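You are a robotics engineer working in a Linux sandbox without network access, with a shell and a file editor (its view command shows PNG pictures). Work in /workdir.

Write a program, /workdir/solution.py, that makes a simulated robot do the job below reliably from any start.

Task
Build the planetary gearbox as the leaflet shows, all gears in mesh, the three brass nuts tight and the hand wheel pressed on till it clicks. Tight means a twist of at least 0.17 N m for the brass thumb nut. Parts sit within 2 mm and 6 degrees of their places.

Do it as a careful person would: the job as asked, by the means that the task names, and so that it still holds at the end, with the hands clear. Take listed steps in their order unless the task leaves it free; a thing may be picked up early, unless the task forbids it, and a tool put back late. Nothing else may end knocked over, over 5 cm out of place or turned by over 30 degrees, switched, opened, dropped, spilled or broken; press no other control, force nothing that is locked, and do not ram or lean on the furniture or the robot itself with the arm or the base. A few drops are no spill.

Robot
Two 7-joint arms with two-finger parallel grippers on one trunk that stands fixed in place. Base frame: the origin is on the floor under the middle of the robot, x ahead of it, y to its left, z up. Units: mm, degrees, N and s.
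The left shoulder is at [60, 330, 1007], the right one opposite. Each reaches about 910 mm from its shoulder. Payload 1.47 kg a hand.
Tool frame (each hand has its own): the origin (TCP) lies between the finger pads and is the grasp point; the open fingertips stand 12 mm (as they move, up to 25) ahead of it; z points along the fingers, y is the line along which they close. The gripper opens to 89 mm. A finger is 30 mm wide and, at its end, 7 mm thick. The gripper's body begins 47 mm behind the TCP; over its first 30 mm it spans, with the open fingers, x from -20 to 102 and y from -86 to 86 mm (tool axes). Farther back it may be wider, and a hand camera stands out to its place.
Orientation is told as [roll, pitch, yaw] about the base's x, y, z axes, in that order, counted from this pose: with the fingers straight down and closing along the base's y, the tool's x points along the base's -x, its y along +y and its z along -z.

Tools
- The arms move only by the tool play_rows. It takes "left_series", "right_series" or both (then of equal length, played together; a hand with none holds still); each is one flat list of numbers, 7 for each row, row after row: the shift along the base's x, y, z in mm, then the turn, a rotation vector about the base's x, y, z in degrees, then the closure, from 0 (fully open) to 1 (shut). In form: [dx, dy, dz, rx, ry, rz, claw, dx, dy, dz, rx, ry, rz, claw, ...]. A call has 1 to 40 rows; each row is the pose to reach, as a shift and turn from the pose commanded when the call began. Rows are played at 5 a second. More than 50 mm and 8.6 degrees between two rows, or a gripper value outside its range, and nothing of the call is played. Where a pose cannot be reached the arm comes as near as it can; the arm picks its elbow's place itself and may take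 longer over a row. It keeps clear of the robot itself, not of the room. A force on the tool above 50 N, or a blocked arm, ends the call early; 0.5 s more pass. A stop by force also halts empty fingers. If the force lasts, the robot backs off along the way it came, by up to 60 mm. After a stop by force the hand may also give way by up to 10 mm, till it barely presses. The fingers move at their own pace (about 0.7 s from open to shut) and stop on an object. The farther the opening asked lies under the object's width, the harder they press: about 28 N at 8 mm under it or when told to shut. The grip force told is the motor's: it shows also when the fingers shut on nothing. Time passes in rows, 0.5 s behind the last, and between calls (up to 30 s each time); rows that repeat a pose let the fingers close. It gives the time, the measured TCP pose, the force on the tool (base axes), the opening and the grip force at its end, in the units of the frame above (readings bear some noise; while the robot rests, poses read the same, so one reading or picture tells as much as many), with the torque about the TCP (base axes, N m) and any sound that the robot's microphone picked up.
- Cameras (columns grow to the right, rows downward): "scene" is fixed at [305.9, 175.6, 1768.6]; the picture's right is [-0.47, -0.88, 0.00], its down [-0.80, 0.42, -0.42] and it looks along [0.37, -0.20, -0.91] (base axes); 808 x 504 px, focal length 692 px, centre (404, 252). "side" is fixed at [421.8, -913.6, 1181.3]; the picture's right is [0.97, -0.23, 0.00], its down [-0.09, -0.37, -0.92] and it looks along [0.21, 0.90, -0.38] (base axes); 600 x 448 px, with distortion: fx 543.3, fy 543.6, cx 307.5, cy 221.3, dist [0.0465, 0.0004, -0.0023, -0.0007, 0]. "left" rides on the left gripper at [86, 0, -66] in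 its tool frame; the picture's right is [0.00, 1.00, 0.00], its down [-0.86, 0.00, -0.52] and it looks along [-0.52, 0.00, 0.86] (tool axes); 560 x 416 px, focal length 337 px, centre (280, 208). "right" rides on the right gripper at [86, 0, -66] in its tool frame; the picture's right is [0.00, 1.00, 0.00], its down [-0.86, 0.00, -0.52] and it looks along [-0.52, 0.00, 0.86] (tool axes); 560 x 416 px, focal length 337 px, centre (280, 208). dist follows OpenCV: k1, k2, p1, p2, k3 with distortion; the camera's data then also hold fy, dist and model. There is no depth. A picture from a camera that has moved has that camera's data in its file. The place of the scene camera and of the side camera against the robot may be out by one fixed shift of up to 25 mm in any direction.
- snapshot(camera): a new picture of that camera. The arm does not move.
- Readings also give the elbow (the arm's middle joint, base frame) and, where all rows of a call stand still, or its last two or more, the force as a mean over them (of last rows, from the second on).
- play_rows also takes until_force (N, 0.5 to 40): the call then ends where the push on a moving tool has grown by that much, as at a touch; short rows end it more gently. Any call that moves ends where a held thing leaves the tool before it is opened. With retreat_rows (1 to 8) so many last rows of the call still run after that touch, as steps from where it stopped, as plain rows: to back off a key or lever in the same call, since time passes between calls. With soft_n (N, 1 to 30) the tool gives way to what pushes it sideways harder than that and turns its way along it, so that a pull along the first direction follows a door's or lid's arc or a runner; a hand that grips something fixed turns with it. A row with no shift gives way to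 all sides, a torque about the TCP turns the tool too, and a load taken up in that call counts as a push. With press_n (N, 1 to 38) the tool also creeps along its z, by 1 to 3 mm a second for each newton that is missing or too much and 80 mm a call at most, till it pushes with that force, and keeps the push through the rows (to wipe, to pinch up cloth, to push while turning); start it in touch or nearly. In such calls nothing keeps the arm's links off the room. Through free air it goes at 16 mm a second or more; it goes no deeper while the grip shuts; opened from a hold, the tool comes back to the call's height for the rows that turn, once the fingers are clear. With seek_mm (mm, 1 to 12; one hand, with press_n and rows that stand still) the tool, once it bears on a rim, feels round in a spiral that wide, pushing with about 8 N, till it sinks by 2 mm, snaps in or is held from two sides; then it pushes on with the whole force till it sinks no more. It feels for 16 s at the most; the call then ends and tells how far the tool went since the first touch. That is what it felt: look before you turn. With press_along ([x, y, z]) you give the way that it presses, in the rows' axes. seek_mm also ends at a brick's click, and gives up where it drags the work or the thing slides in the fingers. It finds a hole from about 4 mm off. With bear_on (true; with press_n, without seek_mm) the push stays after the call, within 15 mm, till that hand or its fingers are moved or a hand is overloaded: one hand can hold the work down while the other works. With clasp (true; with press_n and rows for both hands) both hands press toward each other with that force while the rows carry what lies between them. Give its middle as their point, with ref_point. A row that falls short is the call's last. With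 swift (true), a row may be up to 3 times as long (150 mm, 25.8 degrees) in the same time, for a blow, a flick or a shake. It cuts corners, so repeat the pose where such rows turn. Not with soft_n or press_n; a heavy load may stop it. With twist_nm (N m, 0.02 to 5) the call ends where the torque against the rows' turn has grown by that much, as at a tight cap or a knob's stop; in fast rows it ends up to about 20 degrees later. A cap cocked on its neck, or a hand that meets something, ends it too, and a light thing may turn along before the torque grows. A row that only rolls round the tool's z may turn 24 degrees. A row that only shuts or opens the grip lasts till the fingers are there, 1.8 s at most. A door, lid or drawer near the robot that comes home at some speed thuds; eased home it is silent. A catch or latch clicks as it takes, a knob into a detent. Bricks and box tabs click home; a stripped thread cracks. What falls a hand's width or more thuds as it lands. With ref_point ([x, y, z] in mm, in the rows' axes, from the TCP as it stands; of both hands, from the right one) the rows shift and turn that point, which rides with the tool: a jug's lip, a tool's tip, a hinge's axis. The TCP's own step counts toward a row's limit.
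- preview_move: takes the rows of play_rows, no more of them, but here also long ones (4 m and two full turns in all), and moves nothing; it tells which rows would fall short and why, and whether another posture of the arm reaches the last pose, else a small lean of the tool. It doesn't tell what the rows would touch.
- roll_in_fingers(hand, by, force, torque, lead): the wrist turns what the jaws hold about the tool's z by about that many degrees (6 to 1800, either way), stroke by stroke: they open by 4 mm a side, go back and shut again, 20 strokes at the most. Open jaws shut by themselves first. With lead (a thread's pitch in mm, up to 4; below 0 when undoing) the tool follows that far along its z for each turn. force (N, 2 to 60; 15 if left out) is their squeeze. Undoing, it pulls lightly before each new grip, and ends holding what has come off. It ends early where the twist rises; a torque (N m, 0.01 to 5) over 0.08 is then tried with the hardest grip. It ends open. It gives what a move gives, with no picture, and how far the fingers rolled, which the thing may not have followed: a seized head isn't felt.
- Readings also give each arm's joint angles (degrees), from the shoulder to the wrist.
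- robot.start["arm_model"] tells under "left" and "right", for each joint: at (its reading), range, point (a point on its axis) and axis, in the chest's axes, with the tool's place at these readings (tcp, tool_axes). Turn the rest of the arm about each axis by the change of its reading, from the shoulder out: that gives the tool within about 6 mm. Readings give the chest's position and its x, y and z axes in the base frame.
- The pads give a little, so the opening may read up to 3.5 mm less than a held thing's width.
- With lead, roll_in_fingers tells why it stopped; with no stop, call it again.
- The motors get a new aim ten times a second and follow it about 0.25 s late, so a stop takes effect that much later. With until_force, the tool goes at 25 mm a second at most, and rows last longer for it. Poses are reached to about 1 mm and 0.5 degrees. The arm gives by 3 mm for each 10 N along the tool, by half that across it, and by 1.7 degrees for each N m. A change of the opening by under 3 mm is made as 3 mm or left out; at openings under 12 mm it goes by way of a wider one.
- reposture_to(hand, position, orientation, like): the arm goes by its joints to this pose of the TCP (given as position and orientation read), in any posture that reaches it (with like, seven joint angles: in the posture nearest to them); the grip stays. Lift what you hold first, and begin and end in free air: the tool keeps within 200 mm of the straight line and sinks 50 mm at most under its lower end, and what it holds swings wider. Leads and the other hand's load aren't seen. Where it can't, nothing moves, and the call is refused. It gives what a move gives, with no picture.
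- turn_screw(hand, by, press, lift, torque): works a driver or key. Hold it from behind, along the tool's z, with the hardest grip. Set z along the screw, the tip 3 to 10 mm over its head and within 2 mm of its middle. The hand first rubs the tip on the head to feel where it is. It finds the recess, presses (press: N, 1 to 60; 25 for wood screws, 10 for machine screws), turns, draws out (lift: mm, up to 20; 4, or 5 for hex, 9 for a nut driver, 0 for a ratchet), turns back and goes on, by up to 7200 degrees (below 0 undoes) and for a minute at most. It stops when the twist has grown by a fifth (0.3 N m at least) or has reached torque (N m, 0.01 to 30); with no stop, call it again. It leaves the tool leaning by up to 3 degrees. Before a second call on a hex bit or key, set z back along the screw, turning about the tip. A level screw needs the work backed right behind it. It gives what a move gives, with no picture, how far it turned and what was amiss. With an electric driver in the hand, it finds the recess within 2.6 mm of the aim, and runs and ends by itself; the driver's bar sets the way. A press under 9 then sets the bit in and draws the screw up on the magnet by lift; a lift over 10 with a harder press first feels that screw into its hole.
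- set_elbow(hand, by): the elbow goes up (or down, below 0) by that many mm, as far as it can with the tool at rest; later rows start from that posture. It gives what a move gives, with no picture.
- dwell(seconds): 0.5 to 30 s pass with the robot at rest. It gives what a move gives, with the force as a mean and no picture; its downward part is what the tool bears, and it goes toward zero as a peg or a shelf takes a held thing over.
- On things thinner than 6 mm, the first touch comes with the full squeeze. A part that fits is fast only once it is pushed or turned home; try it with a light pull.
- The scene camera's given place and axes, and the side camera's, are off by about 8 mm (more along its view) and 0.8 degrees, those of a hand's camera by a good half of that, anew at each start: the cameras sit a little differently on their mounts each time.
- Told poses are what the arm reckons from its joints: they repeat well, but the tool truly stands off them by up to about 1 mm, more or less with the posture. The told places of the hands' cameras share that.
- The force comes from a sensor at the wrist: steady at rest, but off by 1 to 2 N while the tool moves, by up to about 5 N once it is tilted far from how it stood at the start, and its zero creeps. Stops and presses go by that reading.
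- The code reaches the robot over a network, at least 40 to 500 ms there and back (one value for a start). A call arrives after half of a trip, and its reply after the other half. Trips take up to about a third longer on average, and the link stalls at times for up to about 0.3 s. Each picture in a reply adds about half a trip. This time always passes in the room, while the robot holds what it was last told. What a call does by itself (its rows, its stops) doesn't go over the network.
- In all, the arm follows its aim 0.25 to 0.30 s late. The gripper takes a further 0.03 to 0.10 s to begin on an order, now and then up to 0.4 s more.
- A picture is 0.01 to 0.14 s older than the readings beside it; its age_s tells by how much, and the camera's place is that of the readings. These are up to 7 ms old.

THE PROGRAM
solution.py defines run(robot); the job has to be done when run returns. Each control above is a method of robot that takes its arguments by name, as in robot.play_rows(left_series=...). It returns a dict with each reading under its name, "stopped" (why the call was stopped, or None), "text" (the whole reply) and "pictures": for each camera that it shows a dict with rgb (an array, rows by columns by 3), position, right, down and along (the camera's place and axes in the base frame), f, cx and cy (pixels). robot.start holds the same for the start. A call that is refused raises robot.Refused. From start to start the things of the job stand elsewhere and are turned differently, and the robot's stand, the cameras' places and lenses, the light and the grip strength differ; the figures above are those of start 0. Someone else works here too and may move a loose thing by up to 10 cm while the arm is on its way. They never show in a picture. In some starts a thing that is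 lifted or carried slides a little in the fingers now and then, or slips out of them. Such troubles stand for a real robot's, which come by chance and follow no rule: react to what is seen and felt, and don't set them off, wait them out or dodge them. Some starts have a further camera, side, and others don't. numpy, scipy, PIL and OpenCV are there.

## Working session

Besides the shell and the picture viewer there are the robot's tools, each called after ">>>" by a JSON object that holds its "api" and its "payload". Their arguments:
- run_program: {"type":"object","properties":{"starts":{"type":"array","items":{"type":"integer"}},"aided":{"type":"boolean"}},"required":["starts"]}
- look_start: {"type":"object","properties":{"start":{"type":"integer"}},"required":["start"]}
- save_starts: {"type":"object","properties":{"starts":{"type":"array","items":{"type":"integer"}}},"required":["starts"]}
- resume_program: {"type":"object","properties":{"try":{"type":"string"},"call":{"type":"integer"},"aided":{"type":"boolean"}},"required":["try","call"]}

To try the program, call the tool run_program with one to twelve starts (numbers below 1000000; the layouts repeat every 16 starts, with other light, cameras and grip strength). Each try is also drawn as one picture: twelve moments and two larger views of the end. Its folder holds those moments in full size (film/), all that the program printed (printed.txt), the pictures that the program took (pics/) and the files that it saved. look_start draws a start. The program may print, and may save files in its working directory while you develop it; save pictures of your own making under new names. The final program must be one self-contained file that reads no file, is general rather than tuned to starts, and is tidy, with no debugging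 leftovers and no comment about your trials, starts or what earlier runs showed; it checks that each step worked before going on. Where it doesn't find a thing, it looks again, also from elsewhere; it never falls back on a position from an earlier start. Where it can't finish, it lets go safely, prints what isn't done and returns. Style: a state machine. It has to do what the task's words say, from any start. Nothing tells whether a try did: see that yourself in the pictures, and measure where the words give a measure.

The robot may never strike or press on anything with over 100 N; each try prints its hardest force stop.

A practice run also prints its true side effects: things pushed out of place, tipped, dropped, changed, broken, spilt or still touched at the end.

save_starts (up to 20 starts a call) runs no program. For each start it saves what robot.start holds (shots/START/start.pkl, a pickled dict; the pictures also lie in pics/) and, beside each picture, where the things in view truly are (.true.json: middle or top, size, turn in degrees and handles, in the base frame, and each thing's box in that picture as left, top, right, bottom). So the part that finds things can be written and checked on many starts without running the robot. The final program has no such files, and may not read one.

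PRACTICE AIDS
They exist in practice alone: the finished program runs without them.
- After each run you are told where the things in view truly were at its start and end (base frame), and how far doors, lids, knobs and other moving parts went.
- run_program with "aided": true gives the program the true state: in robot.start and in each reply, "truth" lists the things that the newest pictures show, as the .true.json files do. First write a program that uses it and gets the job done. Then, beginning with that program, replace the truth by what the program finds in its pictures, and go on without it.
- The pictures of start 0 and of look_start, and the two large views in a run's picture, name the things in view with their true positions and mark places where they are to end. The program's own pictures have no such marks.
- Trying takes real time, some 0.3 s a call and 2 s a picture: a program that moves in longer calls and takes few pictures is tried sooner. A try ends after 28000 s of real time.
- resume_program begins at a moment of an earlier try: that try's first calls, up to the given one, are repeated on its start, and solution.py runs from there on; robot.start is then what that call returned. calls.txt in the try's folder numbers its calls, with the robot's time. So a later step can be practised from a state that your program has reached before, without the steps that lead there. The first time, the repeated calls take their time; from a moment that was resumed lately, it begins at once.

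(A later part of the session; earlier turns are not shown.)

```bash
cd /workdir; cat dev/src/80_skills.py
```

```text
# ---------------------------------------------------------------- handling the parts

HOVER = 5.0
STANDING = vec(3, 3, 0.15, 0.2, 0.2, 5)
LEANING = vec(3, 3, 0.4, 3, 3, 5)
IN_HAND = vec(0.2, 0.2, 3, 0.2, 0.2, 3)
SWUNG = vec(0.5, 0.5, 3, 4, 4, 3)
PROBES = np.array([(0, 0), (0.9, 0), (-0.9, 0), (0, 0.8), (0, -0.8), (1.8, 0), (-1.8, 0), (0, 0)])
THREAD_PITCH = 1.0
TIGHTENING_TORQUE = 0.26
FULL_RUN = 1300.0
HARDEST_PUSH = 45.0


class Load:
    """A part in a hand, with its pose in the tool frame."""

    def __init__(self, arm, shape, held):
        self.arm = arm
        self.shape = shape
        self.held = self.gripped = held
        self.origin = arm.pose

    @property
    def pose(self):
        return self.arm.pose @ self.held

    @property
    def box(self):
        points = carry(self.held, self.shape.skin)
        return np.array([points.min(0), points.max(0)])

    @property
    def is_there(self):
        return abs(self.arm.gap - GRIPS[self.shape].width) < 3.5

    def sight_at_rest(self, view):
        """Measure the part's pose in the hand while it still lies on the bench, where its height is known."""
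        pose = view.tool @ self.held
        slack = STANDING if tilt_of(pose) < 1 else LEANING
        self.held = self.gripped = inverse(view.tool) @ fit(self.shape, pose, [view], slack)

    def sight(self, view):
        """Measure how the part has slid since. One view tells depth poorly, so that is put down to its height."""
        shape, start, rated = self.shape, view.tool @ self.gripped, []
        twists = (0, -5, 5, -10, 10) if shape.period else (0,)
        for twist, rise, pitch in itertools.product(twists, (0, -3, 3, -6, 6), (0, -8, 8, -16, 16)):
            slide = np.r_[UP * rise, view.tool[:3, 1] * pitch]
            pose = nudged(start @ spin(twist), shape.middle(start), np.eye(3), slide)
            pose = fit(shape, pose, [view], SWUNG if pitch else IN_HAND)
            oddness = 0.03 * bool(twist) + 0.05 * bool(rise) + 0.08 * bool(pitch)
            rated.append((support(shape, pose, [view]) - oddness, pose))
        share, pose = max(rated, key=lambda item: item[0])
        if share < 0.3:
            raise Trouble(f"the {shape.name} does not show in the hand as it should")
        self.held = inverse(view.tool) @ pose
        if pose is not rated[0][1]:
            self.gripped = self.held
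        if norm(shape.middle(pose) - shape.middle(start)) > 8 or angle_between(pose[:3, 2], start[:3, 2]) > 12:
            raise Trouble(f"the {shape.name} has slid too far in the fingers")


class Fitter(Worker):
    """Takes parts, sets them down, and fits them to the gearbox."""

    def __init__(self, robot):
        super().__init__(robot)
        self.load = None
        self.last_looks = []

    def take(self, plan):
        """Grip a thing as planned, after a last look that it still lies there, and lift it."""
        bench, arm, thing = self.bench, plan.arm, plan.thing
        shape, grip, held = thing.shape, GRIPS[thing.shape], inverse(plan.tool) @ thing.pose
        self.travel(arm, backed_off(plan.tool, APPROACH), grip.opening)
        match = Match(shape, thing.pose, [self.look(arm)], bench.blockers(thing.middle, thing),
                      vec(3, 3, 0.001, 0.001, 0.001, 4), (6, 4, 3, 2, 2))
        if match.support < 0.4:
            raise Trouble(f"the {shape.name} is no longer where it was")
        tool = match.pose @ inverse(held)
        if not arm.move(tool, stride=4, until_force=8):
            raise Trouble(f"the hand met something on its way to the {shape.name}")
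        self.grip(arm, shape, inverse(arm.pose) @ match.pose)
        if thing is not bench.base:
            bench.things.remove(thing)
        if shape is OUTPUT_CARRIER and not bench.loose(STAND):
            bench.add(STAND, level_pose(match.pose))
        self.load.sight_at_rest(arm.look())
        arm.shift(UP * (28 if shape is OUTPUT_CARRIER else 14), stride=4)
        self.check_load()

    def grip(self, arm, shape, held):
        arm.set_fingers(GRIPS[shape].width - 10)
        self.load = Load(arm, shape, shifted(held, vec(0, -shape.middle(held)[1], 0)))
        self.check_load()

    def check_load(self):
        if not self.load.is_there:
            raise Trouble(f"the {self.load.shape.name} is not in the hand")

    def bring(self, goal):
        load = self.load
        self.travel(load.arm, goal, load=load.box, without=self.bench.base if load.shape is BASE else None)
        self.check_load()

    def let_go(self):
        """Open the fingers and draw them off the part."""
        arm, shape = self.load.arm, self.load.shape
        arm.set_fingers(GRIPS[shape].opening)
        self.load = None
        arm.move(backed_off(arm.aim, APPROACH), stride=8)

    def set_down(self, rest):
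        """Lower the load until it rests on the bench, let go, and note where it lies."""
        bench, arm, shape = self.bench, self.load.arm, self.load.shape
        self.bring(shifted(rest, UP * 12))
        arm.move(shifted(rest, -UP * 3), stride=1.5, until_force=3)
        pose = self.load.pose
        if tilt_of(pose) < GRIPS[shape].topples + 6:
            pose = frame(shape.middle(pose), join(heading_of(pose)))
            pose[2, 3] = bench.floor(pose[:3, 3])
        if shape is BASE:
            bench.base.pose = pose
        else:
            bench.add(shape, pose)
        self.let_go()

    def free_hands(self):
        """Set down what is held, and take the hands up."""
        load = self.load
        if load and load.is_there:
            load.arm.shift(UP * 10, stride=2)
            thing, rest = Thing(load.shape, load.pose), None
            if load.shape is not BASE:
                tilts, spots = range(0, GRIPS[load.shape].topples + 1, 5), spots_for(self.bench, load.arm, thing)
                rest = best_rest(self.bench, load.arm, load.shape, tilts, spots, load.held)
            self.set_down(rest[1]["rest"] if rest else load.origin)
        elif load and load.shape is BASE:
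            self.bench.base.pose = level_pose(shifted(load.pose, UP * (self.bench.level - load.pose[2, 3])))
        self.load = None
        for arm in self.arms:
            arm.aim = arm.pose
            arm.move(arm.within_reach(shifted(arm.aim, UP * max(0, self.bench.level + 110 - arm.aim[2, 3]))), stride=10)

    def sight_gearbox(self, views, others=()):
        """Correct the base's pose by views of all that is built. Only several views can correct its height."""
        bench, shape = self.bench, gearbox_shape(self.bench)
        start = shifted(bench.base.pose, UP * (bench.level - bench.base.pose[2, 3]))
        slack, best = vec(4, 4, 2 if len(views) > 1 else 0.3, 0.001, 0.001, 3), (0, start)
        for shift in [0 * UP] + [polar(r, angle) for r in (4, 8, 13) for angle in range(0, 360, 240 // r)]:
            pose = fit(shape, shifted(start, shift), views, slack, others=others)
            best = max(best, (support(shape, pose, views, others), pose), key=lambda item: item[0])
            if best[0] > 0.52:
                break
        if best[0] < 0.36:
            raise Trouble("the gearbox does not show as it should")
        bench.base.pose = level_pose(best[1])

    def locate_base(self):
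        """See from high up whether the base still stands where it did, and find it if not."""
        bench, place = self.bench, self.bench.base.pose[:3, 3]
        arm = self.nearest_arm(place)
        view = self.look_from(arm, self.overhead(arm, place, 330))
        pose = fit(BASE, bench.base.pose, [view], vec(4, 4, 0.3, 0.001, 0.001, 3))
        if support(gearbox_shape(bench), pose, [view]) < 0.5:
            match = find_base(bench, view, place, 130)
            if match.likely:
                bench.base.pose = level_pose(match.pose)
        self.sight_gearbox([view])

    def trim_arm(self, arm):
        """Make the heights that an arm tells at the gearbox agree with those of the bench."""
        bench = self.bench
        views = self.close_views(arm, carry(bench.base.pose, UP * HOUSING_TOP), 180)
        self.sight_gearbox(views)
        shift = UP * (bench.level - bench.base.pose[2, 3])
        arm.correct(shift)
        bench.base.pose = shifted(bench.base.pose, shift)
        self.last_looks = [(arm, view) for view in views]

    def find_on_gearbox(self, shape):
        """The match of a part that has fallen on the gearbox, from what has changed there since the last looks."""
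        bench, views = self.bench, []
        for arm, before in self.last_looks:
            views.append(self.look_from(arm, before.tool))
            views[-1].foreground = changes(views[-1], before, bench.top)
        middle = bench.base.pose[:3, 3] * FLAT + UP * bench.top
        matches = [polish(bench, search(bench, shape, middle, 75, views, attitudes(shape)), views)
                   for attitudes in (flat_attitudes, leaning_attitudes)]
        return max((match for match in matches if match.likely), key=lambda match: match.merit, default=None)

    def line_up(self, mouth, over):
        """Bring the load just over a pose on the base, by what the hand's camera sees of both."""
        load, arm, bench = self.load, self.load.arm, self.bench
        for attempt in range(3):
            view = arm.look()
            load.sight(view)
            self.sight_gearbox([view], [(load.shape, load.pose)])
            miss = inverse(bench.base.pose @ mouth) @ load.pose
            if attempt and norm(miss[:2, 3]) < 0.2 + 0.25 * attempt and norm(rotvec_of(miss[:3, :3])) < 1.5:
                break
            arm.settle(self.tool_for(shifted(mouth, UP * over)))

    def tool_for(self, pose):
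        """The tool's pose that has the load in a pose on the base."""
        return self.bench.base.pose @ pose @ inverse(self.load.held)

    def lower(self, step, mouth, seat):
        """Lower the load gently into the mouth and on toward its seat. Gives by how much it stays above that."""
        arm = self.load.arm
        depth = step.entry - step.height
        lag = (arm.aim - arm.pose)[:3, 3] * FLAT
        entered = shifted(self.tool_for(mouth), lag + UP * max(depth - 4, step.short - 0.5))
        home = shifted(self.tool_for(seat), lag + UP * (step.short - 1))
        arm.follow(arm.path(arm.aim, entered, 0.8) + arm.path(entered, home, 1.0, 1.5),
                   until_force=8 if step.shape.radius > STUD_CIRCLE else 4)
        self.check_load()
        return self.load.pose[2, 3] - (self.bench.base.pose @ seat)[2, 3]

    def insert(self, step, seat):
        """Put the load on its seat and let go. Where it lands on a rim or a tooth, try again a little aside.

        Gives how far above its seat it was let go.
        """
        arm, depth = self.load.arm, step.entry - step.height
        mouth = mouth_of(self.bench, step, seat)
        self.bring(self.tool_for(shifted(mouth, UP * (depth + HOVER + 3))))
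        self.line_up(mouth, depth + HOVER)
        sideways = inverse(self.bench.base.pose)[:3, :3] @ arm.pose[:3, :2]
        twists = (0, 7, -7, 14, 0, 7, -7, 0) if step.shape in (MIDDLE_CARRIER, SUN) else (0,) * 8
        for attempt, (aside, twist) in enumerate(zip(PROBES, twists)):
            probe = shifted(mouth, sideways @ aside * FLAT) @ spin(twist)
            if attempt:
                arm.settle(self.tool_for(shifted(probe, UP * min(above + 4, depth + 3))))
            above = self.lower(step, probe, seat)
            if above < max(step.short + 1.5, min(depth - 3.5, 6)):
                self.let_go()
                return above
            if step.shape is RING and above < 20:
                break
            arm.shift(UP * 4, stride=2)
        arm.shift(UP * (depth + HOVER - above), stride=2)
        raise Trouble(f"the {step.shape.name} does not go in")

    def view_from_above(self, arm, others=()):
        """A close view straight down the gearbox's axis, which shows best where the parts with play stand."""
        bench = self.bench
        target = bench.base.pose[:3, 3] * FLAT + UP * bench.top
        cloud = bench.cloud(target, 200)
        poses = [self.overhead(arm, target, distance) for distance in range(165, 260, 15)]
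        clear = (pose for pose in poses if bench.clearance(pose, WIDEST, cloud) > 12)
        view = self.look_from(arm, next(clear, poses[-1]))
        self.sight_gearbox([view], others)
        return view

    def sight_floating(self, view):
        """Measure anew how the parts with play stand. A carrier may have swung round; its planets show how far."""
        bench, parts = self.bench, floating(self.bench)
        for part in reversed(parts):
            others = [(thing.shape, thing.pose) for thing, other in zip(bench.gearbox(), [None] + bench.built)
                      if other is not part]
            swings = (0, -5, 5, -10, 10, -15, 15, -21, 21) if part.shape is not SUN else (0,)
            if part.shape in CARRIERS and parts[1:]:
                swings = [wrap(bearing_of(planet.pose[:3, 3]) - heading_of(part.pose), 120) for planet in parts[1:]]
            twists = (0, -10, 10) if part.shape not in CARRIERS else (0,)
            poses = [fit(part.shape, bench.base.pose @ spin(swing) @ part.pose @ spin(twist), [view],
                         vec(1.5, 1.5, 0.001, 0.001, 0.001, 10), others=others)
                     for swing, twist in itertools.product(swings, twists)]
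            pose = max(poses, key=lambda pose: support(part.shape, pose, [view], others))
            part.pose = level_pose(inverse(bench.base.pose) @ pose)

    def seat_views(self, arm, shape, seat):
        """Look from the side and from above at a part just put in."""
        bench = self.bench
        part = Thing(shape, bench.base.pose @ seat)
        bench.things.append(part)
        try:
            sides = bench.viewpoints(arm, carry(part.pose, UP * shape.height), 175)
            if not sides:
                raise Trouble("there is no room for a close look")
            side = min(sides, key=lambda pose: (angle_between(pose[:3, 2], -UP)
                                                + 0.2 * angle_between(pose[:3, 0], arm.aim[:3, 0])))
            return [self.look_from(arm, side), self.view_from_above(arm, [(shape, part.pose)])]
        finally:
            bench.things.remove(part)

    def sight_seated(self, step, seat, views):
        """The best match of a part on or over its seat."""
        bench, part = self.bench, Thing(step.shape, seat)
        bench.built.append(part)
        self.sight_floating(views[-1])
        bench.built.pop()
        others = [(thing.shape, thing.pose) for thing in bench.gearbox()]
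        matches = [Match(step.shape, bench.base.pose @ shifted(pose, UP * rise), views, others,
                         vec(1, 1, 2, 3, 3, 10), (5, 4, 3, 2, 2))
                   for pose in (part.pose, seat) for rise in np.arange(0, step.entry - step.height + 2, 2.5)]
        return max(matches, key=lambda match: match.support)

    def hover_at(self, arm, tools, opening, over):
        """Bring the empty hand just over the easiest of some tool poses on the base. Gives that pose."""
        bench = self.bench
        cloud = bench.cloud(bench.base.middle, 200)
        rated = [(swivel_of(arm, bench.base.pose @ tool) / 50
                  - min(bench.clearance(shifted(bench.base.pose @ tool, UP * 4), opening, cloud), 3), tool)
                 for tool in tools if arm.reaches(shifted(bench.base.pose @ tool, UP * over))]
        if not rated:
            raise Trouble(f"the {arm.side} hand does not reach that far")
        tool = min(rated, key=lambda item: item[0])[1]
        self.travel(arm, shifted(bench.base.pose @ tool, UP * over), opening)
        self.sight_gearbox([arm.look()])
        arm.settle(shifted(bench.base.pose @ tool, UP * over))
        return bench.base.pose @ tool

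    def true_up(self, planet):
        """Pinch a planet where it should stand: the pads draw it round the axis and square its teeth."""
        grip, station = GRIPS[PLANET], bearing_of(planet.pose[:3, 3])
        station -= wrap(station, 120)
        seat = turned_seats(PLANET, polar(PIN_CIRCLE, station, planet.pose[2, 3]))[0]
        tools = [seat @ grip.tool(station - TOOTH_PITCH / 2 + angle, 0, 0, grip.depth - 1) for angle in (0, 180)]
        arm = self.nearest_arm(carry(self.bench.base.pose, seat[:3, 3]))
        tool = self.hover_at(arm, tools, grip.width + 18, 14)
        if arm.shift(UP * (tool - arm.pose)[2, 3], stride=2, until_force=4):
            arm.set_fingers(grip.width - 3)
            arm.set_fingers(grip.opening)
        arm.shift(UP * APPROACH, stride=8)
        self.sight_floating(self.view_from_above(arm))

    def push(self, step, seat, rise, force):
        """Push a part toward its seat with the fingertips. Gives by how much it stays above it."""
        top = GRIPS[step.shape].band[1] + fingertip(step.push_with)
        tools = [frame(carry(seat, UP * top), tool_axes(heading)) for heading in range(0, 360, 15)]
        arm = self.nearest_arm(carry(self.bench.base.pose, seat[:3, 3]))
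        tool = self.hover_at(arm, tools, step.push_with, rise + 8)
        arm.shift(-UP * (rise + 10 + force / 2), stride=1, until_force=force)
        above = arm.pose[2, 3] - tool[2, 3]
        arm.shift(UP * APPROACH, stride=8)
        return above

    def start_nut(self, seat):
        """Set the held nut on its stud and give it its first half turn."""
        arm = self.load.arm
        self.bring(self.tool_for(shifted(seat, UP * (HOVER + 5))))
        self.line_up(seat, HOVER + 2)
        arm.shift(-UP * (HOVER + 7), stride=0.6, until_force=3)
        self.check_load()
        axis = frame(self.load.pose[:3, 3])
        angle = wrap(bearing_of(arm.pose[:3, 0]) - arm.azimuth(axis[:3, 3])) + 110
        turns = [axis @ spin(-k) @ inverse(axis) @ arm.aim for k in np.arange(8, angle, 8)]
        arm.play(turns, press_n=4)
        arm.unload()
        self.let_go()

    def tighten(self, nut):
        """Run a nut down its stud and twist it tight. Gives the angle that it took."""
        grip, rolled = GRIPS[NUT], 0.0
        arm = self.nearest_arm(carry(self.bench.base.pose, nut.pose[:3, 3]))
        tools = [nut.pose @ grip.tool(angle, 0, 0, grip.depth) for angle in grip.angles]
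        tool = self.hover_at(arm, tools, grip.opening, 12)
        arm.shift(UP * (tool - arm.pose)[2, 3], stride=2, until_force=4)
        for _ in range(3):
            reply = arm.took(self.robot.roll_in_fingers(hand=arm.side, by=1800, torque=TIGHTENING_TORQUE,
                                                        lead=THREAD_PITCH))
            arm.opening, rolled = arm.gap, rolled + reply.get("fingers rolled", 0)
            if reply["stopped"]:
                break
        arm.set_fingers(max(arm.gap, grip.opening))
        arm.shift(UP * APPROACH, stride=8)
        if "torque asked" not in (reply["stopped"] or ""):
            raise Trouble("the nut has not come tight")
        return rolled

    def press_wheel(self, wheel):
        """Press the wheel down its shaft with shut fingers, harder and harder until it clicks."""
        arm = self.nearest_arm(self.bench.base.middle)
        tools = [frame(carry(wheel.pose, UP * (WHEEL.height + FINGERS_SHUT)), tool_axes(heading))
                 for heading in range(0, 360, 15)]
        self.hover_at(arm, tools, 0, 12)
        arm.shift(-UP * 22, stride=1, until_force=4)
        way = unit(-UP - 0.27 * unit((arm.pose[:3, 3] - arm.shoulder) * FLAT))
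        for force in (15, 27, 38, 38):
            home = self.clicked
            arm.play([arm.aim] * 8, press_n=force, press_along=way.tolist())
            if home:
                break
        for _ in range(8):
            if self.clicked or arm.force[2] > HARDEST_PUSH or arm.reply["stopped"]:
                break
            arm.play([shifted(arm.aim, way)] * 4)
        arm.shift(-way * 0.7 * arm.force[2], stride=4)
        arm.shift(UP * APPROACH, stride=8)
        if not self.clicked:
            raise Trouble("the hand wheel has not clicked")

    @property
    def clicked(self):
        return any(sound in arm.sounds for arm in self.arms for sound in ("snap", "click"))
```

```bash
cd /workdir; cat dev/src/90_job.py dev/src/40_arm.py
```

```text
# ---------------------------------------------------------------- the job, as a state machine

MESH_TOLERANCE = 0.8
MOST_TROUBLES = 8
MOST_STATES = 50


class Job(Fitter):
    """Each state is a method that does its work and returns the next state."""

    def __init__(self, robot):
        super().__init__(robot)
        self.base_placed = self.checked_again = self.ending = False
        self.part = self.plan = self.pending = None
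        self.keep_off, self.at_risk = [], []
        self.let_go_at = np.inf
        self.troubles = self.states = self.searches = 0

    @property
    def step(self):
        built = len(self.bench.built)
        return STEPS[built] if built < len(STEPS) else None

    def run(self):
        state = self.start
        while state:
            self.states += 1
            try:
                state = state()
            except Exception as trouble:
                print(f"{state.__name__}: {trouble}")
                self.troubles += 1
                state = self.finish if self.ending else self.recover
            if self.troubles > MOST_TROUBLES or self.states > MOST_STATES:
                self.progress()
                state = None if self.ending else self.finish
        self.report()

    def progress(self):
        """A step forward gives the next one its full share of tries."""
        self.troubles = self.states = self.searches = 0
        self.keep_off, self.checked_again = [], False

    def start(self):
        self.set_up()
        self.at_risk = [thing for thing in self.bench.things if self.bench.may_fall(thing)]
        self.progress()
        return self.make_room

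    def make_room(self):
        """The base stands too far off to be worked on from above; clear a nearer place for it."""
        places = work_places(self.bench, self.arms)
        if not places:
            raise Trouble("there is no place to work on the base")
        (place, crowd), start = places[0], self.bench.base.pose
        self.keep_off = [Thing(BASE, shifted(place, (start - place)[:3, 3] * share)) for share in (0, 0.35, 0.7)]
        if not crowd:
            return self.shift_base
        self.part = self.find(crowd[0])
        return self.plan_move if self.part else self.make_room

    def shift_base(self):
        bench, place = self.bench, self.keep_off[0].pose
        self.look_around(place[:3, 3])
        if things_in_way(bench, place):
            return self.make_room
        self.plan = plan_shifting_base(bench, self.arms, place)
        if self.plan is None:
            raise Trouble("there is no way to take the base")
        self.take(self.plan)
        self.set_down(self.plan.rest)
        for arm in sorted(self.arms, key=lambda arm: arm is not self.plan.arm):
            self.trim_arm(arm)
        self.base_placed, self.plan = True, None
        self.progress()
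        return self.choose

    def find(self, thing):
        """The thing as it lies now; if it has gone, the bench around is looked over."""
        found = self.inspect(thing)
        self.misses = 0 if found else self.misses + 1
        if found is None:
            self.look_around(thing.middle)
        return found

    def secure(self):
        """Move a part that may creep off the table's edge to a safe place."""
        thing = self.at_risk.pop()
        self.part = thing in self.bench.things and self.find(thing)
        self.plan = self.part and plan_moving(self.bench, self.arms, self.part)
        return self.move_part if self.plan else self.choose

    def choose(self):
        """Find a part for the next step, and a way to get it to its seat."""
        bench = self.bench
        if not self.base_placed:
            return self.make_room
        if self.at_risk:
            return self.secure
        if self.pending or not self.step:
            return self.pending or self.finish
        parts = bench.loose(self.step.shape)
        if not parts:
            return self.search
        self.part = self.find(min(parts, key=lambda part: norm(part.middle - bench.base.middle) + 200 * part.doubt))
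        if self.part is None:
            return self.choose
        self.plan = plan_fitting(bench, self.arms, self.part, self.step)
        return self.fetch if self.plan else self.plan_move

    def search(self):
        """Look the whole bench over again, each time from other places."""
        self.searches += 1
        if self.searches > 3:
            return self.finish
        shift = (-55, 50, -100)[self.searches - 1]
        update(self.bench, [view for arm in self.arms for view in self.survey_views(arm, shift)])
        self.look_around(self.bench.base.middle)
        return self.review

    def plan_move(self):
        """Plan to set the part down where it is easier to take, or else to get a neighbour out of its way."""
        bench, part = self.bench, self.part
        for takers in (arms_for(bench, self.arms, self.step) if self.base_placed else [], []):
            self.plan = plan_moving(bench, self.arms, part, self.keep_off, takers)
            if self.plan:
                return self.move_part
        neighbours = sorted((thing for thing in bench.things if thing.shape in GRIPS and thing is not part),
                            key=lambda thing: norm(thing.middle - part.middle) - thing.shape.radius)
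        for neighbour in neighbours[:3]:
            neighbour = neighbour in bench.things and self.find(neighbour)
            self.plan = neighbour and plan_moving(bench, self.arms, neighbour,
                                                  self.keep_off + [Thing(part.shape, part.pose, 60)])
            if self.plan:
                return self.move_part
        raise Trouble(f"there is no way to take the {part.shape.name}")

    def move_part(self):
        """Move a part; if it was upright already, its place was no good, so it does not come back there."""
        thing = self.plan.thing
        if tilt_of(thing.pose) < 5:
            self.keep_off.append(Thing(thing.shape, thing.pose))
        self.take(self.plan)
        self.set_down(self.plan.rest)
        return self.choose

    def fetch(self):
        for arm in self.arms:
            arm.sounds = ""
        self.take(self.plan)
        return self.fit_part

    def fit_part(self):
        if self.step.shape is NUT:
            self.start_nut(self.plan.seat)
        else:
            self.let_go_at = self.insert(self.step, self.plan.seat)
        return self.check

    def check(self):
        """See that the part sits in its place; push it if it stands proud, take it again if it lies wrong."""
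        bench, step, arm, seat = self.bench, self.step, self.plan.arm, self.plan.seat
        views = self.seat_views(arm, step.shape, seat)
        match = self.sight_seated(step, seat, views)
        pose = inverse(bench.base.pose) @ match.pose
        rise, pose[2, 3] = pose[2, 3] - step.height, step.height
        if not match.likely or tilt_of(pose) > 8 or abs(norm(pose[:2, 3]) - norm(seat[:2, 3])) > 4:
            raise Trouble(f"the {step.shape.name} is not in its place")
        if step.shape not in (NUT, WHEEL) and rise > (7 if self.let_go_at < 1.5 else 1.2):
            if all(self.push(step, level_pose(pose), rise, force) > 1.5 for force in (10, 20)):
                bench.add(step.shape, match.pose)
                raise Trouble(f"the {step.shape.name} stands proud")
            views = self.seat_views(arm, step.shape, level_pose(pose))
        bench.built.append(Thing(step.shape, level_pose(pose)))
        self.sight_floating(views[-1])
        self.last_looks, self.plan = [(arm, view) for view in views], None
        self.pending = {NUT: self.tighten_nut, WHEEL: self.press}.get(step.shape)
        self.progress()
        return self.mesh_planets if self.step and self.step.shape is RING else self.choose

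    def mesh_planets(self):
        """Set the three planets so that the ring can drop over them."""
        planets = top_stage(self.bench)[1]
        for attempt in range(6):
            if max(map(clash_with_ring, planets)) < MESH_TOLERANCE + 0.06 * attempt:
                break
            self.true_up(max(planets, key=off_station))
        return self.choose

    def tighten_nut(self):
        """A nut that comes tight early may be cocked, so then its height is felt."""
        nut, step = self.bench.built[-1], STEPS[len(self.bench.built) - 1]
        home = shifted(nut.pose, UP * (step.height - NUT_TRAVEL - nut.pose[2, 3]))
        rolled, nut.pose = self.tighten(nut), home
        if rolled < FULL_RUN and self.push(step, home, NUT_TRAVEL, 5) > NUT_TRAVEL / 2:
            raise Trouble("the nut is stuck above the cover")
        self.pending = None
        return self.choose

    def press(self):
        self.press_wheel(self.bench.built[-1])
        self.pending = None
        return self.choose

    def recover(self):
        """Free the hands, see how things lie, and take the step up again."""
        bench = self.bench
        if bench is None or not bench.things and not bench.built:
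            return self.start
        places = [arm.pose[:3, 3] * FLAT + UP * bench.level for arm in self.arms
                  if norm(arm.aim[:3, 3] - arm.rest_pose()[:3, 3]) > 30]
        self.free_hands()
        self.locate_base()
        for place in places:
            self.look_around(place)
        lost = self.plan and self.plan.thing.shape
        if self.base_placed and lost in TINTS and bench.lacks(lost):
            return self.search_gearbox
        return self.review

    def search_gearbox(self):
        """A part has got lost on its way; it may lie on the gearbox, even in its seat."""
        bench, shape = self.bench, self.plan.thing.shape
        match = self.find_on_gearbox(shape)
        if match is None:
            return self.search
        pose = inverse(bench.base.pose) @ match.pose
        for seat in seats_for(bench, self.step) if shape is self.step.shape and not self.checked_again else []:
            miss = inverse(seat) @ pose
            if (norm(miss[:2, 3]) < 4 and miss[2, 3] < self.step.entry - self.step.height + 3 and tilt_of(miss) < 8
                    and abs(heading_of(miss)) < (shape.period or 15) / 2):
                self.checked_again, self.let_go_at, self.plan.seat = True, np.inf, seat
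                return self.check
        bench.add(shape, match.pose)
        return self.review

    def review(self):
        """Measure again how the gears stand before going on."""
        if floating(self.bench):
            self.sight_floating(self.view_from_above(self.nearest_arm(self.bench.base.middle)))
        return self.mesh_planets if self.step and self.step.shape is RING else self.choose

    def finish(self):
        """Let go of what is held, and take the hands clear."""
        self.ending = True
        if self.bench:
            self.free_hands()
            for arm in self.arms:
                self.park(arm)
        return None

    def report(self):
        built = self.bench.built if self.bench else []
        undone = [f"the {built[-1].shape.name} is not fast"] if self.pending else []
        undone += [f"the {step.shape.name} is not fitted" for step in STEPS[len(built):]]
        print("Not done: " + "; ".join(undone) if undone else "The gearbox is built.")


def run(robot):
    Job(robot).run()
# ---------------------------------------------------------------- the arms

WIDEST = 89.0
WRIST_TO_TCP = 247.0
WRIST_OFFSET = 76.0
UPPER_ARM, FOREARM, FOREARM_BEND = 297.7, 351.2, 12.75


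class Trouble(Exception):
    """A step did not go as planned."""


class Arm:
    """One arm with its hand and hand camera."""

    def __init__(self, robot, side):
        self.robot = robot
        self.side = side
        self.sign = 1 if side == "left" else -1
        self.reply = robot.start
        self.shoulder = vec(*robot.start["chest position"]) + robot.start["arm_model"][side]["point"][0]
        self.trim = 0 * UP
        self.aim = self.pose
        self.opening = min(self.gap, WIDEST)
        self.mount = np.eye(4)
        self.clarity = 1.0
        self.sounds = ""
        self.camera = inverse(self.pose) @ View(robot.start["pictures"][side]).told

    def reading(self, name):
        return self.reply[f"{self.side}_{name}"]

    @property
    def pose(self):
        axes = Rotation.from_euler("xyz", self.reading("orientation"), degrees=True).as_matrix()
        return frame(self.reading("position") + self.trim, axes @ TOOL_AT_REST)

    @property
    def gap(self):
        return self.reading("finger_gap")

    @property
    def force(self):
        return vec(*self.reading("wrist_force"))

    def azimuth(self, place):
        return bearing_of(place - self.shoulder)

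    def spare_reach(self, tool):
        wrist = tool[:3, 3] - WRIST_TO_TCP * tool[:3, 2] - self.shoulder
        along = wrist @ tool[:3, 2]
        return UPPER_ARM + FOREARM - np.hypot(along, norm(wrist - along * tool[:3, 2]) - WRIST_OFFSET)

    def reaches(self, tool, spare=10.0, roll=148.0):
        """Whether the arm takes this pose with its elbow up and its wrist clear of its limits."""
        if self.spare_reach(tool) < spare:
            return False
        z = tool[:3, 2]
        flange = tool[:3, 3] - WRIST_TO_TCP * z - self.shoulder
        forearm = unit(flange)
        for _ in range(3):
            wrist = flange - WRIST_OFFSET * unit(forearm - (forearm @ z) * z)
            cosine = (wrist @ wrist + FOREARM ** 2 - UPPER_ARM ** 2) / (2 * norm(wrist) * FOREARM)
            droop = np.degrees(np.arccos(np.clip(cosine, -1, 1))) + FOREARM_BEND
            forearm = turn(unit(np.cross(UP, wrist)) * droop) @ unit(wrist)
        return (norm(wrist[:2]) > 230 and cosine < 0.995 and 22 < angle_between(forearm, z) < 150
                and angle_between(forearm - (forearm @ z) * z, tool[:3, 0]) < roll)

    def correct(self, shift):
        """From now on, take the told poses to be out by a further shift."""
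        self.trim = self.trim + shift
        self.aim = shifted(self.aim, shift)

    def took(self, reply):
        """Keep the reply of a call that leaves the commanded pose where the tool stands."""
        self.reply = reply
        self.aim = self.pose
        self.sounds += str(reply.get("heard", ""))
        return reply

    def play(self, poses, opening=None, **options):
        """Play the poses as rows. Tells whether the last one was reached."""
        self.opening = self.opening if opening is None else float(np.clip(opening, 0, WIDEST))
        rows = [float(value) for pose in poses for value in (
            *(pose[:3, 3] - self.aim[:3, 3]), *rotvec_of(pose[:3, :3] @ self.aim[:3, :3].T),
            1 - self.opening / WIDEST)]
        self.took(self.robot.play_rows(**{self.side + "_series": rows}, **options))
        miss = inverse(self.pose) @ poses[-1]
        arrived = (not self.reply["stopped"] and "press_n" not in options
                   and norm(miss[:3, 3]) < 6 and norm(rotvec_of(miss[:3, :3])) < 2.5)
        if arrived and (norm(miss[:3, 3]) < 2 or norm(self.force) > 2.5):
            self.aim = poses[-1]
        return arrived

    def path(self, start, goal, stride=45.0, twist=8.0):
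        """Poses along a straight line that turn the hand the way its wrist allows."""
        ends = []
        for pose in (start, goal):
            heading, swing = split(pose[:3, :3] @ HANGING)
            azimuth = self.azimuth(pose[:3, 3])
            ends.append(np.r_[pose[:3, 3], azimuth + wrap(heading - azimuth), swing])
        change = ends[1] - ends[0]
        count = int(np.ceil(max(1, norm(change[:3]) / stride, (abs(change[3]) + norm(change[4:])) / twist)))
        steps = [ends[0] + change * k / count for k in range(1, count + 1)]
        return [frame(step[:3], tool_axes(step[3], step[4:])) for step in steps]

    def follow(self, poses, opening=None, **options):
        return all(self.play(poses[k:k + 40], opening, **options) for k in range(0, len(poses), 40))

    def move(self, goal, opening=None, stride=45.0, **options):
        return self.follow(self.path(self.aim, goal, stride), opening, **options)

    def shift(self, shift, stride=45.0, **options):
        return self.move(shifted(self.aim, shift), stride=stride, **options)

    def set_fingers(self, opening):
        self.play([self.aim] * 2, opening)

    def within_reach(self, tool):
        """The pose, drawn toward the shoulder as far as it has to be."""
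        while self.spare_reach(tool) < 8:
            tool = shifted(tool, -3 * unit((tool[:3, 3] - self.shoulder) * FLAT))
        return tool

    def unload(self):
        """Rise until the hand no longer presses."""
        for _ in range(4):
            if self.force[2] < 2:
                break
            self.play([shifted(self.aim, UP * self.force[2] * 0.65)])
        self.aim = self.pose

    def settle(self, goal, radius=1.5):
        """Circle in on a pose, which frees the joints of their friction, until the tool is truly there."""
        aim = goal
        for _ in range(2):
            swirl = [shifted(aim, polar(radius, 72 * k) * (1 - k / 12)) for k in range(13)]
            self.follow(self.path(self.aim, aim, 4.0) + swirl)
            miss = goal[:3, 3] - self.pose[:3, 3]
            if norm(miss[:2]) < 0.4 and abs(miss[2]) < 1.2:
                break
            aim = shifted(aim, np.clip(0.8 * miss, -3, 3))

    def rest_pose(self):
        place = self.shoulder + polar(450, 20 * self.sign, -10)
        return frame(place, tool_axes(self.azimuth(place)))

    def reposture(self):
        """Go by the joints to the rest pose, with the elbow up and the wrist in the middle of its range."""
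        pose = self.rest_pose()
        orientation = Rotation.from_matrix(pose[:3, :3] @ TOOL_AT_REST).as_euler("xyz", degrees=True)
        self.took(self.robot.reposture_to(hand=self.side, position=pose[:3, 3].tolist(),
                                          orientation=orientation.tolist(), like=[-20, -10, 0, 120, 0, 68, 0]))

    def look(self):
        picture = self.robot.snapshot(camera=self.side)["pictures"][self.side]
        picture = dict(picture, position=picture["position"] + self.trim)
        return View(picture, self.mount, self.pose, self.gap, self.clarity)

    def viewpoint(self, target, distance, heading, swing=(0, 0, 0)):
        """The hand's pose that has the target in the middle of its camera's picture."""
        axes = tool_axes(heading, swing)
        return frame(target - axes @ carry(self.camera, UP * distance), axes)

    def lean(self, place, angle):
        """The swing that lets the fingers point away from the shoulder, which adds reach."""
        return angle * np.cross(unit((place - self.shoulder) * FLAT), UP)
```

```bash
cd /workdir; cat dev/src/55_grasp.py dev/src/75_gearbox.py
```

```text
# ---------------------------------------------------------------- how the parts are held


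class Grip:
    """The round band by which a part is taken, and how it is best held for fitting.

    tips is the fingertips' height on the part, topples the tilt from which it still falls upright,
    and rests are further tilts in which it stays when it is let go.
    """

    def __init__(self, width, band, tips, every=15, first=0, topples=0, rests=()):
        self.width = width
        self.band = band
        self.middle = sum(band) / 2
        self.depth = self.middle - tips
        self.angles = np.arange(first, 360, every)
        self.topples = topples
        self.rests = rests

    @property
    def opening(self):
        return min(WIDEST, self.width + 9)

    def tool(self, angle, pitch, across, depth):
        """The tool's pose in the part's frame, the band's middle lying across and deep in the pads."""
        axes = turn(UP * angle) @ turn((0, -pitch, 0)) @ HANGING
        return frame(UP * self.middle - axes @ vec(across, 0, fingertip(self.width) - depth), axes)

    def is_firm(self, pitch, across, depth):
        """Whether enough of the band lies on the pads."""
        along = np.linspace(*self.band, 25) - self.middle
        x, z = across + along * np.sin(np.radians(pitch)), depth + along * np.cos(np.radians(pitch))
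        length = self.band[1] - self.band[0]
        return np.mean((abs(x) < 13.5) & (z > 0) & (z < 30)) * length >= min(0.8 * length, 4.2)


GRIPS = {
    BASE: Grip(80.8, (27, 36), tips=29.5, every=60),
    LARGE_BEARING: Grip(31.7, (0, 8), tips=3.0, topples=45),
    SMALL_BEARING: Grip(21.6, (0, 7), tips=2.3, topples=45),
    OUTPUT_CARRIER: Grip(58.1, (19.4, 24.2), tips=18.0, every=10),
    MIDDLE_CARRIER: Grip(58.1, (12.3, 17.1), tips=11.0, every=10),
    PLANET: Grip(24.2, (0, 11), tips=2.3, every=30, first=15, topples=40),
    SUN: Grip(7.8, (14, 48), tips=24.0, topples=20),
    RING: Grip(80.8, (0, 18), tips=5.0, every=60, topples=20),
    COVER: Grip(31.6, (6, 15), tips=7.3, topples=20),
    NUT: Grip(23.6, (4.9, 14.2), tips=5.5, topples=10, rests=(40, 50, 90, 100)),
    SPACER: Grip(14.8, (0, 10), tips=2.3, topples=30),
    WHEEL: Grip(46.0, (10.2, 19.5), tips=9.0, every=30, first=15, topples=10),
}
ACROSS = (0, 3, -3, 5, -5, 8, -8, 10.5, -10.5)
APPROACH = 35.0


class Plan:
    """How an arm is to take a thing, and where to: onto a seat on the base, or to a rest on the bench."""

    def __init__(self, cost, arm, thing, tool, seat=None, rest=None):
        self.cost = cost
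        self.arm = arm
        self.thing = thing
        self.tool = tool
        self.seat = seat
        self.rest = rest


def cheapest(plans):
    return min((plan for plan in plans if plan), key=lambda plan: plan.cost, default=None)


def backed_off(tool, distance):
    return shifted(tool, -distance * tool[:3, 2])


def swivel_of(arm, tool, wanted=0.0):
    """How far the hand's camera is turned from a wanted way, counted from straight ahead of the shoulder."""
    return abs(wrap(bearing_of(tool[:3, 0]) - arm.azimuth(tool[:3, 3])) - wanted)


def grasp_options(arm, thing, pitches, depths):
    """The grasps within the arm's reach, as (cost, angle, pitch, across, depth), the cheapest first."""
    grip, options = GRIPS[thing.shape], []
    for angle, pitch in itertools.product(grip.angles, pitches):
        tool = thing.pose @ grip.tool(angle, pitch, 0, grip.depth)
        slant, roll = 180 - tilt_of(tool), abs(90 - angle_between(tool[:3, 1], UP))
        if slant < 62 and arm.reaches(tool) and arm.reaches(shifted(backed_off(tool, APPROACH), UP * 15), 6):
            cost = (0.03 * abs(pitch) + 0.02 * slant + 0.04 * roll + 0.003 * swivel_of(arm, tool)
                    + 8 / arm.spare_reach(tool))
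            options += [(cost + 0.06 * abs(across) + 0.25 * abs(deeper), angle, pitch, across, grip.depth + deeper)
                        for across in ACROSS for deeper in depths if grip.is_firm(pitch, across, grip.depth + deeper)]
    return sorted(options)


def best_grasp(bench, arm, thing, pitches, depths, goal_for):
    """The best plan to take a thing; goal_for(held) gives the cost and the goal of a hold, if it has one."""
    grip, shape = GRIPS[thing.shape], thing.shape
    own = carry(thing.pose, shape.skin[norm(shape.skin[:, :2], axis=1) > grip.width / 2 + 1])
    cloud = np.vstack([bench.cloud(thing.middle, 170, thing), np.c_[own, np.zeros(len(own))]])
    best, goals = None, {}
    for cost, angle, *hold in grasp_options(arm, thing, pitches, depths):
        kind = (angle % (shape.period or 1), *hold)
        if best and cost > best.cost:
            break
        if kind in goals and goals[kind] is None:
            continue
        tool, room = thing.pose @ grip.tool(angle, *hold), 4.0
        for back, gap in ((0, grip.width), (0, grip.opening), (15, grip.opening), (APPROACH, grip.opening)):
            room = min(room, bench.clearance(backed_off(tool, back), gap, cloud)) if room > 0 else room
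        if room > 0 and kind not in goals:
            goals[kind] = goal_for(inverse(grip.tool(angle, *hold)))
        if room > 0 and goals[kind]:
            best = cheapest([best, Plan(cost + 0.3 * (4 - room) + goals[kind][0], arm, thing, tool, **goals[kind][1])])
    return best


def best_seat(bench, arm, step, seats, cloud, held):
    """Of the seats that are all the same to the gearbox, the easiest for the hand."""
    grip, best = GRIPS[step.shape], None
    tools = [(bench.base.pose @ seat @ inverse(held), seat) for seat in seats]
    for tool, seat in sorted(tools, key=lambda item: swivel_of(arm, item[0], step.swivel)):
        cost = 0.004 * swivel_of(arm, tool, step.swivel) + 15 / max(arm.spare_reach(tool), 1)
        above = shifted(tool, UP * (step.entry - step.height + 25))
        if (best and cost > best[0]) or not (arm.reaches(tool, 15) and arm.reaches(above)):
            continue
        room = min(bench.clearance(shifted(tool, UP * (step.short + up)), gap, cloud)
                   for up, gap in ((0.5, grip.width), (0.5, grip.opening), (12, grip.opening)))
        if room > 0 and (best is None or cost + 0.3 * max(0, 3 - room) < best[0]):
            best = (cost + 0.3 * max(0, 3 - room), {"seat": seat})
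    return best


def best_rest(bench, arm, shape, tilts, spots, held):
    """How to set a held part down on one of the spots, given with their clouds, at the least of the tilts."""
    grip = GRIPS[shape]
    upright = turn(-swing_to(tool_axes(0) @ held[:3, 2])) @ tool_axes(0)
    way = -np.sign(held[0, 2])
    for tilt, drop in itertools.product(tilts, (0, 1.5, 3) if grip.topples else (0,)):
        low = frame(axes=upright @ turn((0, way * tilt, 0)))
        low = shifted(low, UP * (drop - shape.lowest(low @ held)) - shape.middle(low @ held) * FLAT)
        if min(lowest_of_hand(low, gap) for gap in (grip.width, grip.opening)) < 0:
            continue
        for (rank, (spot, cloud)), side in itertools.product(enumerate(spots), (0, 45, -45, 90, -90, 130, -130)):
            tool = shifted(spin(arm.azimuth(spot) + side) @ low, spot)
            if (arm.reaches(tool, 20) and arm.reaches(shifted(backed_off(tool, APPROACH), UP * 20))
                    and all(bench.clearance(tool, gap, cloud) > 0 for gap in (grip.width, grip.opening))):
                return 0.3 * rank + 0.06 * tilt + 0.4 * drop, {"rest": tool}
    return None


def plan_fitting(bench, arms, thing, step):
    """A plan that takes a part straight to its seat, held nearly square to the hand."""
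    seats, cloud = seats_for(bench, step), bench.cloud(bench.base.middle, 220, thing)
    return cheapest(best_grasp(bench, arm, thing, (0,) if step.shape is NUT else range(-15, 16, 5), (0, -1.5),
                               functools.partial(best_seat, bench, arm, step, seats, cloud)) for arm in arms)


def spots_for(bench, arm, thing, keep_off=(), takers=()):
    return [(spot, bench.cloud(spot, 170, thing)) for spot in bench.free_spots(arm, thing, keep_off, takers or [arm])]


def plan_moving(bench, arms, thing, keep_off=(), takers=()):
    """A plan that sets a part down in a free place within easy reach, upright or at least nearer to it."""
    grip, plans = GRIPS[thing.shape], []
    tilts = [*range(0, grip.topples + 1, 5), *(tilt for tilt in grip.rests if tilt < tilt_of(thing.pose) - 30)]
    for arm in arms:
        spots = spots_for(bench, arm, thing, keep_off, [] if arm in takers else takers)
        plans.append(best_grasp(bench, arm, thing, range(-175, 180, 5), (0, -1.5, -3, 2),
                                functools.partial(best_rest, bench, arm, thing.shape, tilts, spots)))
    return cheapest(plans)


def plan_shifting_base(bench, arms, place):
    """A plan that takes the base, upright, to a new place."""
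    def goal_for(arm, held):
        tool = place @ inverse(held)
        return (0, {"rest": tool}) if arm.reaches(shifted(tool, UP * 40)) else None

    return cheapest(best_grasp(bench, arm, bench.base, range(-20, 21, 5), (0,), functools.partial(goal_for, arm))
                    for arm in arms)
# ---------------------------------------------------------------- the gearbox, step by step


class Step:
    """One part of the leaflet. Heights are those of its foot over the base's foot.

    It sits at its height and first meets something at its entry. The fingers let go of it short of its seat
    where they would touch first, and push it home with the opening given. The hand comes with a swivel
    where it has to turn the part.
    """

    def __init__(self, shape, height, entry, short=0.0, push_with=0.0, swivel=0.0):
        self.shape = shape
        self.height = height
        self.entry = entry
        self.short = short
        self.push_with = push_with
        self.swivel = swivel


STEPS = [
    Step(LARGE_BEARING, 29.0, 36.4, short=5.5),
    Step(OUTPUT_CARRIER, 18.7, 37.0, short=1.8),
    *[Step(PLANET, 42.9, 52.7)] * 3,
    Step(RING, 36.4, 85.0, push_with=64),
    Step(MIDDLE_CARRIER, 42.9, 53.9, short=2.0),
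    *[Step(PLANET, 60.0, 70.9)] * 3,
    Step(RING, 54.4, 85.0, push_with=64),
    Step(SUN, 60.0, 71.0),
    Step(COVER, 72.4, 109.3, push_with=20),
    Step(SMALL_BEARING, 81.4, 109.3, short=5.0, push_with=12),
    *[Step(NUT, 83.5, 85.0, swivel=115)] * 3,
    Step(SPACER, 88.7, 109.3, push_with=12),
    Step(WHEEL, 101.0, 109.3),
]
CARRIERS = (OUTPUT_CARRIER, MIDDLE_CARRIER)
NUT_TRAVEL = 5.2


def top_stage(bench):
    """The carrier that was put in last, and the planets on it."""
    first = max(k for k, part in enumerate(bench.built) if part.shape in CARRIERS)
    return bench.built[first], [part for part in bench.built[first:] if part.shape is PLANET]


def floating(bench):
    """The built parts that have play and matter to the next step."""
    if bench.fitted(SMALL_BEARING) or not bench.fitted(OUTPUT_CARRIER):
        return []
    if bench.fitted(SUN):
        return bench.fitted(SUN)
    carrier, planets = top_stage(bench)
    return planets if len(planets) == 3 else [carrier] + planets


def seats_for(bench, step):
    """All the poses on the base in which a step's part is in its place.

    The carriers' pins are set in line with the studs; then all planets mesh with a gap toward the axis.
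    """
    shape, places, taken = step.shape, [0 * UP], []
    if shape is PLANET:
        places, taken = thirds(PIN_CIRCLE), top_stage(bench)[1]
    elif shape is NUT:
        places, taken = thirds(STUD_CIRCLE), bench.fitted(NUT)
    return [seat for place in places if all(norm((part.pose[:3, 3] - place)[:2]) > 15 for part in taken)
            for seat in turned_seats(shape, place + UP * step.height)]


def arms_for(bench, arms, step):
    """The arms that reach one of a step's seats from straight above."""
    tools = [frame(carry(bench.base.pose, seat[:3, 3] * FLAT + UP * (step.entry + 55)), HANGING)
             for seat in seats_for(bench, step)]
    return [arm for arm in arms if max(map(arm.spare_reach, tools)) > 12]


def turned_seats(shape, place):
    first = TOOTH_PITCH / 2 if shape is PLANET else 0
    return [frame(place, join(heading)) for heading in np.arange(first, 360, shape.period or 15)]


def mouth_of(bench, step, seat):
    """The seat, shifted and turned to meet the parts below it as they stand now."""
    shape, place, twist = step.shape, seat[:3, 3], 0.0
    if shape is PLANET:
        pins = carry(top_stage(bench)[0].pose, np.array(thirds(PIN_CIRCLE)))
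        place = min(pins, key=lambda pin: norm(pin - seat[:3, 3]))
    elif shape in (MIDDLE_CARRIER, SUN):
        planets = top_stage(bench)[1]
        place = np.mean([planet.pose[:3, 3] for planet in planets], 0)
        phases = [2 * bearing_of(planet.pose[:3, 3] - place) - heading_of(planet.pose) + TOOTH_PITCH / 2
                  for planet in planets]
        twist = wrap(phases[0] + np.mean(wrap(np.array(phases) - phases[0], TOOTH_PITCH)), TOOTH_PITCH)
    elif shape in (SMALL_BEARING, SPACER, WHEEL):
        place = (bench.fitted(SMALL_BEARING) or bench.fitted(SUN))[0].pose[:3, 3]
    return shifted(seat, (place - seat[:3, 3]) * FLAT) @ spin(twist)


def clash_with_ring(planet):
    """How far a planet's teeth stand from the middle of the gaps of a ring on the studs."""
    place = planet.pose[:3, 3] * FLAT
    phase = wrap(heading_of(planet.pose) + 2 * bearing_of(place) - TOOTH_PITCH / 2, TOOTH_PITCH)
    return abs(np.radians(phase)) * PIN_CIRCLE / 2 + 0.55 * max(norm(place) - PIN_CIRCLE, -1)


def off_station(planet):
    """How far a planet is shifted round the axis, and its teeth turned, from its seat."""
    aside = wrap(bearing_of(planet.pose[:3, 3]), 120)
    phase = wrap(heading_of(planet.pose) - TOOTH_PITCH / 2, TOOTH_PITCH)
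    return np.radians(abs(aside) + abs(phase) / 2) * PIN_CIRCLE


def gearbox_shape(bench):
    """The base with all that is built on it, as one shape."""
    shape = Shape("gearbox", 2 * (bench.top - bench.level))
    for part in [Thing(BASE, np.eye(4))] + bench.built:
        shape.join(part.shape, part.pose)
    return shape


def gaps_to(bench, place):
    """How far each loose thing would be from the base at a place."""
    middles = carry(inverse(place), np.reshape([thing.middle for thing in bench.things], (-1, 3)))
    return norm(np.maximum(abs(middles[:, :2]) - 60, 0), axis=1) - [thing.shape.radius for thing in bench.things]


def things_in_way(bench, place, gap=15):
    """The things too near to a place for the base, or to its way there."""
    start = bench.base.pose
    passing = np.min([gaps_to(bench, shifted(start, (place - start)[:3, 3] * k / 5)) for k in range(1, 5)], 0)
    blocking = (gaps_to(bench, place) < gap) | (passing < np.minimum(gap - 12, gaps_to(bench, start) - 3))
    return list(itertools.compress(bench.things, blocking))


def work_places(bench, arms):
    """Places for the base at which a hand reaches all studs from straight above, the best first.

    Each comes with the things that lie in its way.
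    """
    heading = heading_of(bench.base.pose)
    axes, rated = join(heading - wrap(heading - heading_of(bench.board), 90)), []
    depth, width = BOARD_HALF - 64
    for x, y in itertools.product(np.arange(-depth, 0, 6), np.arange(-width, width + 1, 6)):
        pose = frame(carry(bench.board, vec(x, y, 0)), axes)
        spare = [[arm.spare_reach(frame(carry(pose, stud + UP * 120), HANGING)) for stud in thirds(STUD_CIRCLE)]
                 for arm in arms]
        if np.max(spare, 0).min() < 25:
            continue
        crowd = things_in_way(bench, pose, 22)
        cost = sum(25 if thing.shape in GRIPS else 500 for thing in crowd)
        cost += np.clip(40 - gaps_to(bench, pose), 0, 18).sum() / 3
        rated.append((cost - min(np.max(spare, 0).min(), 45) - min(np.min(spare), 20), pose, crowd))
    return [item[1:] for item in sorted(rated, key=lambda item: item[0])]
```

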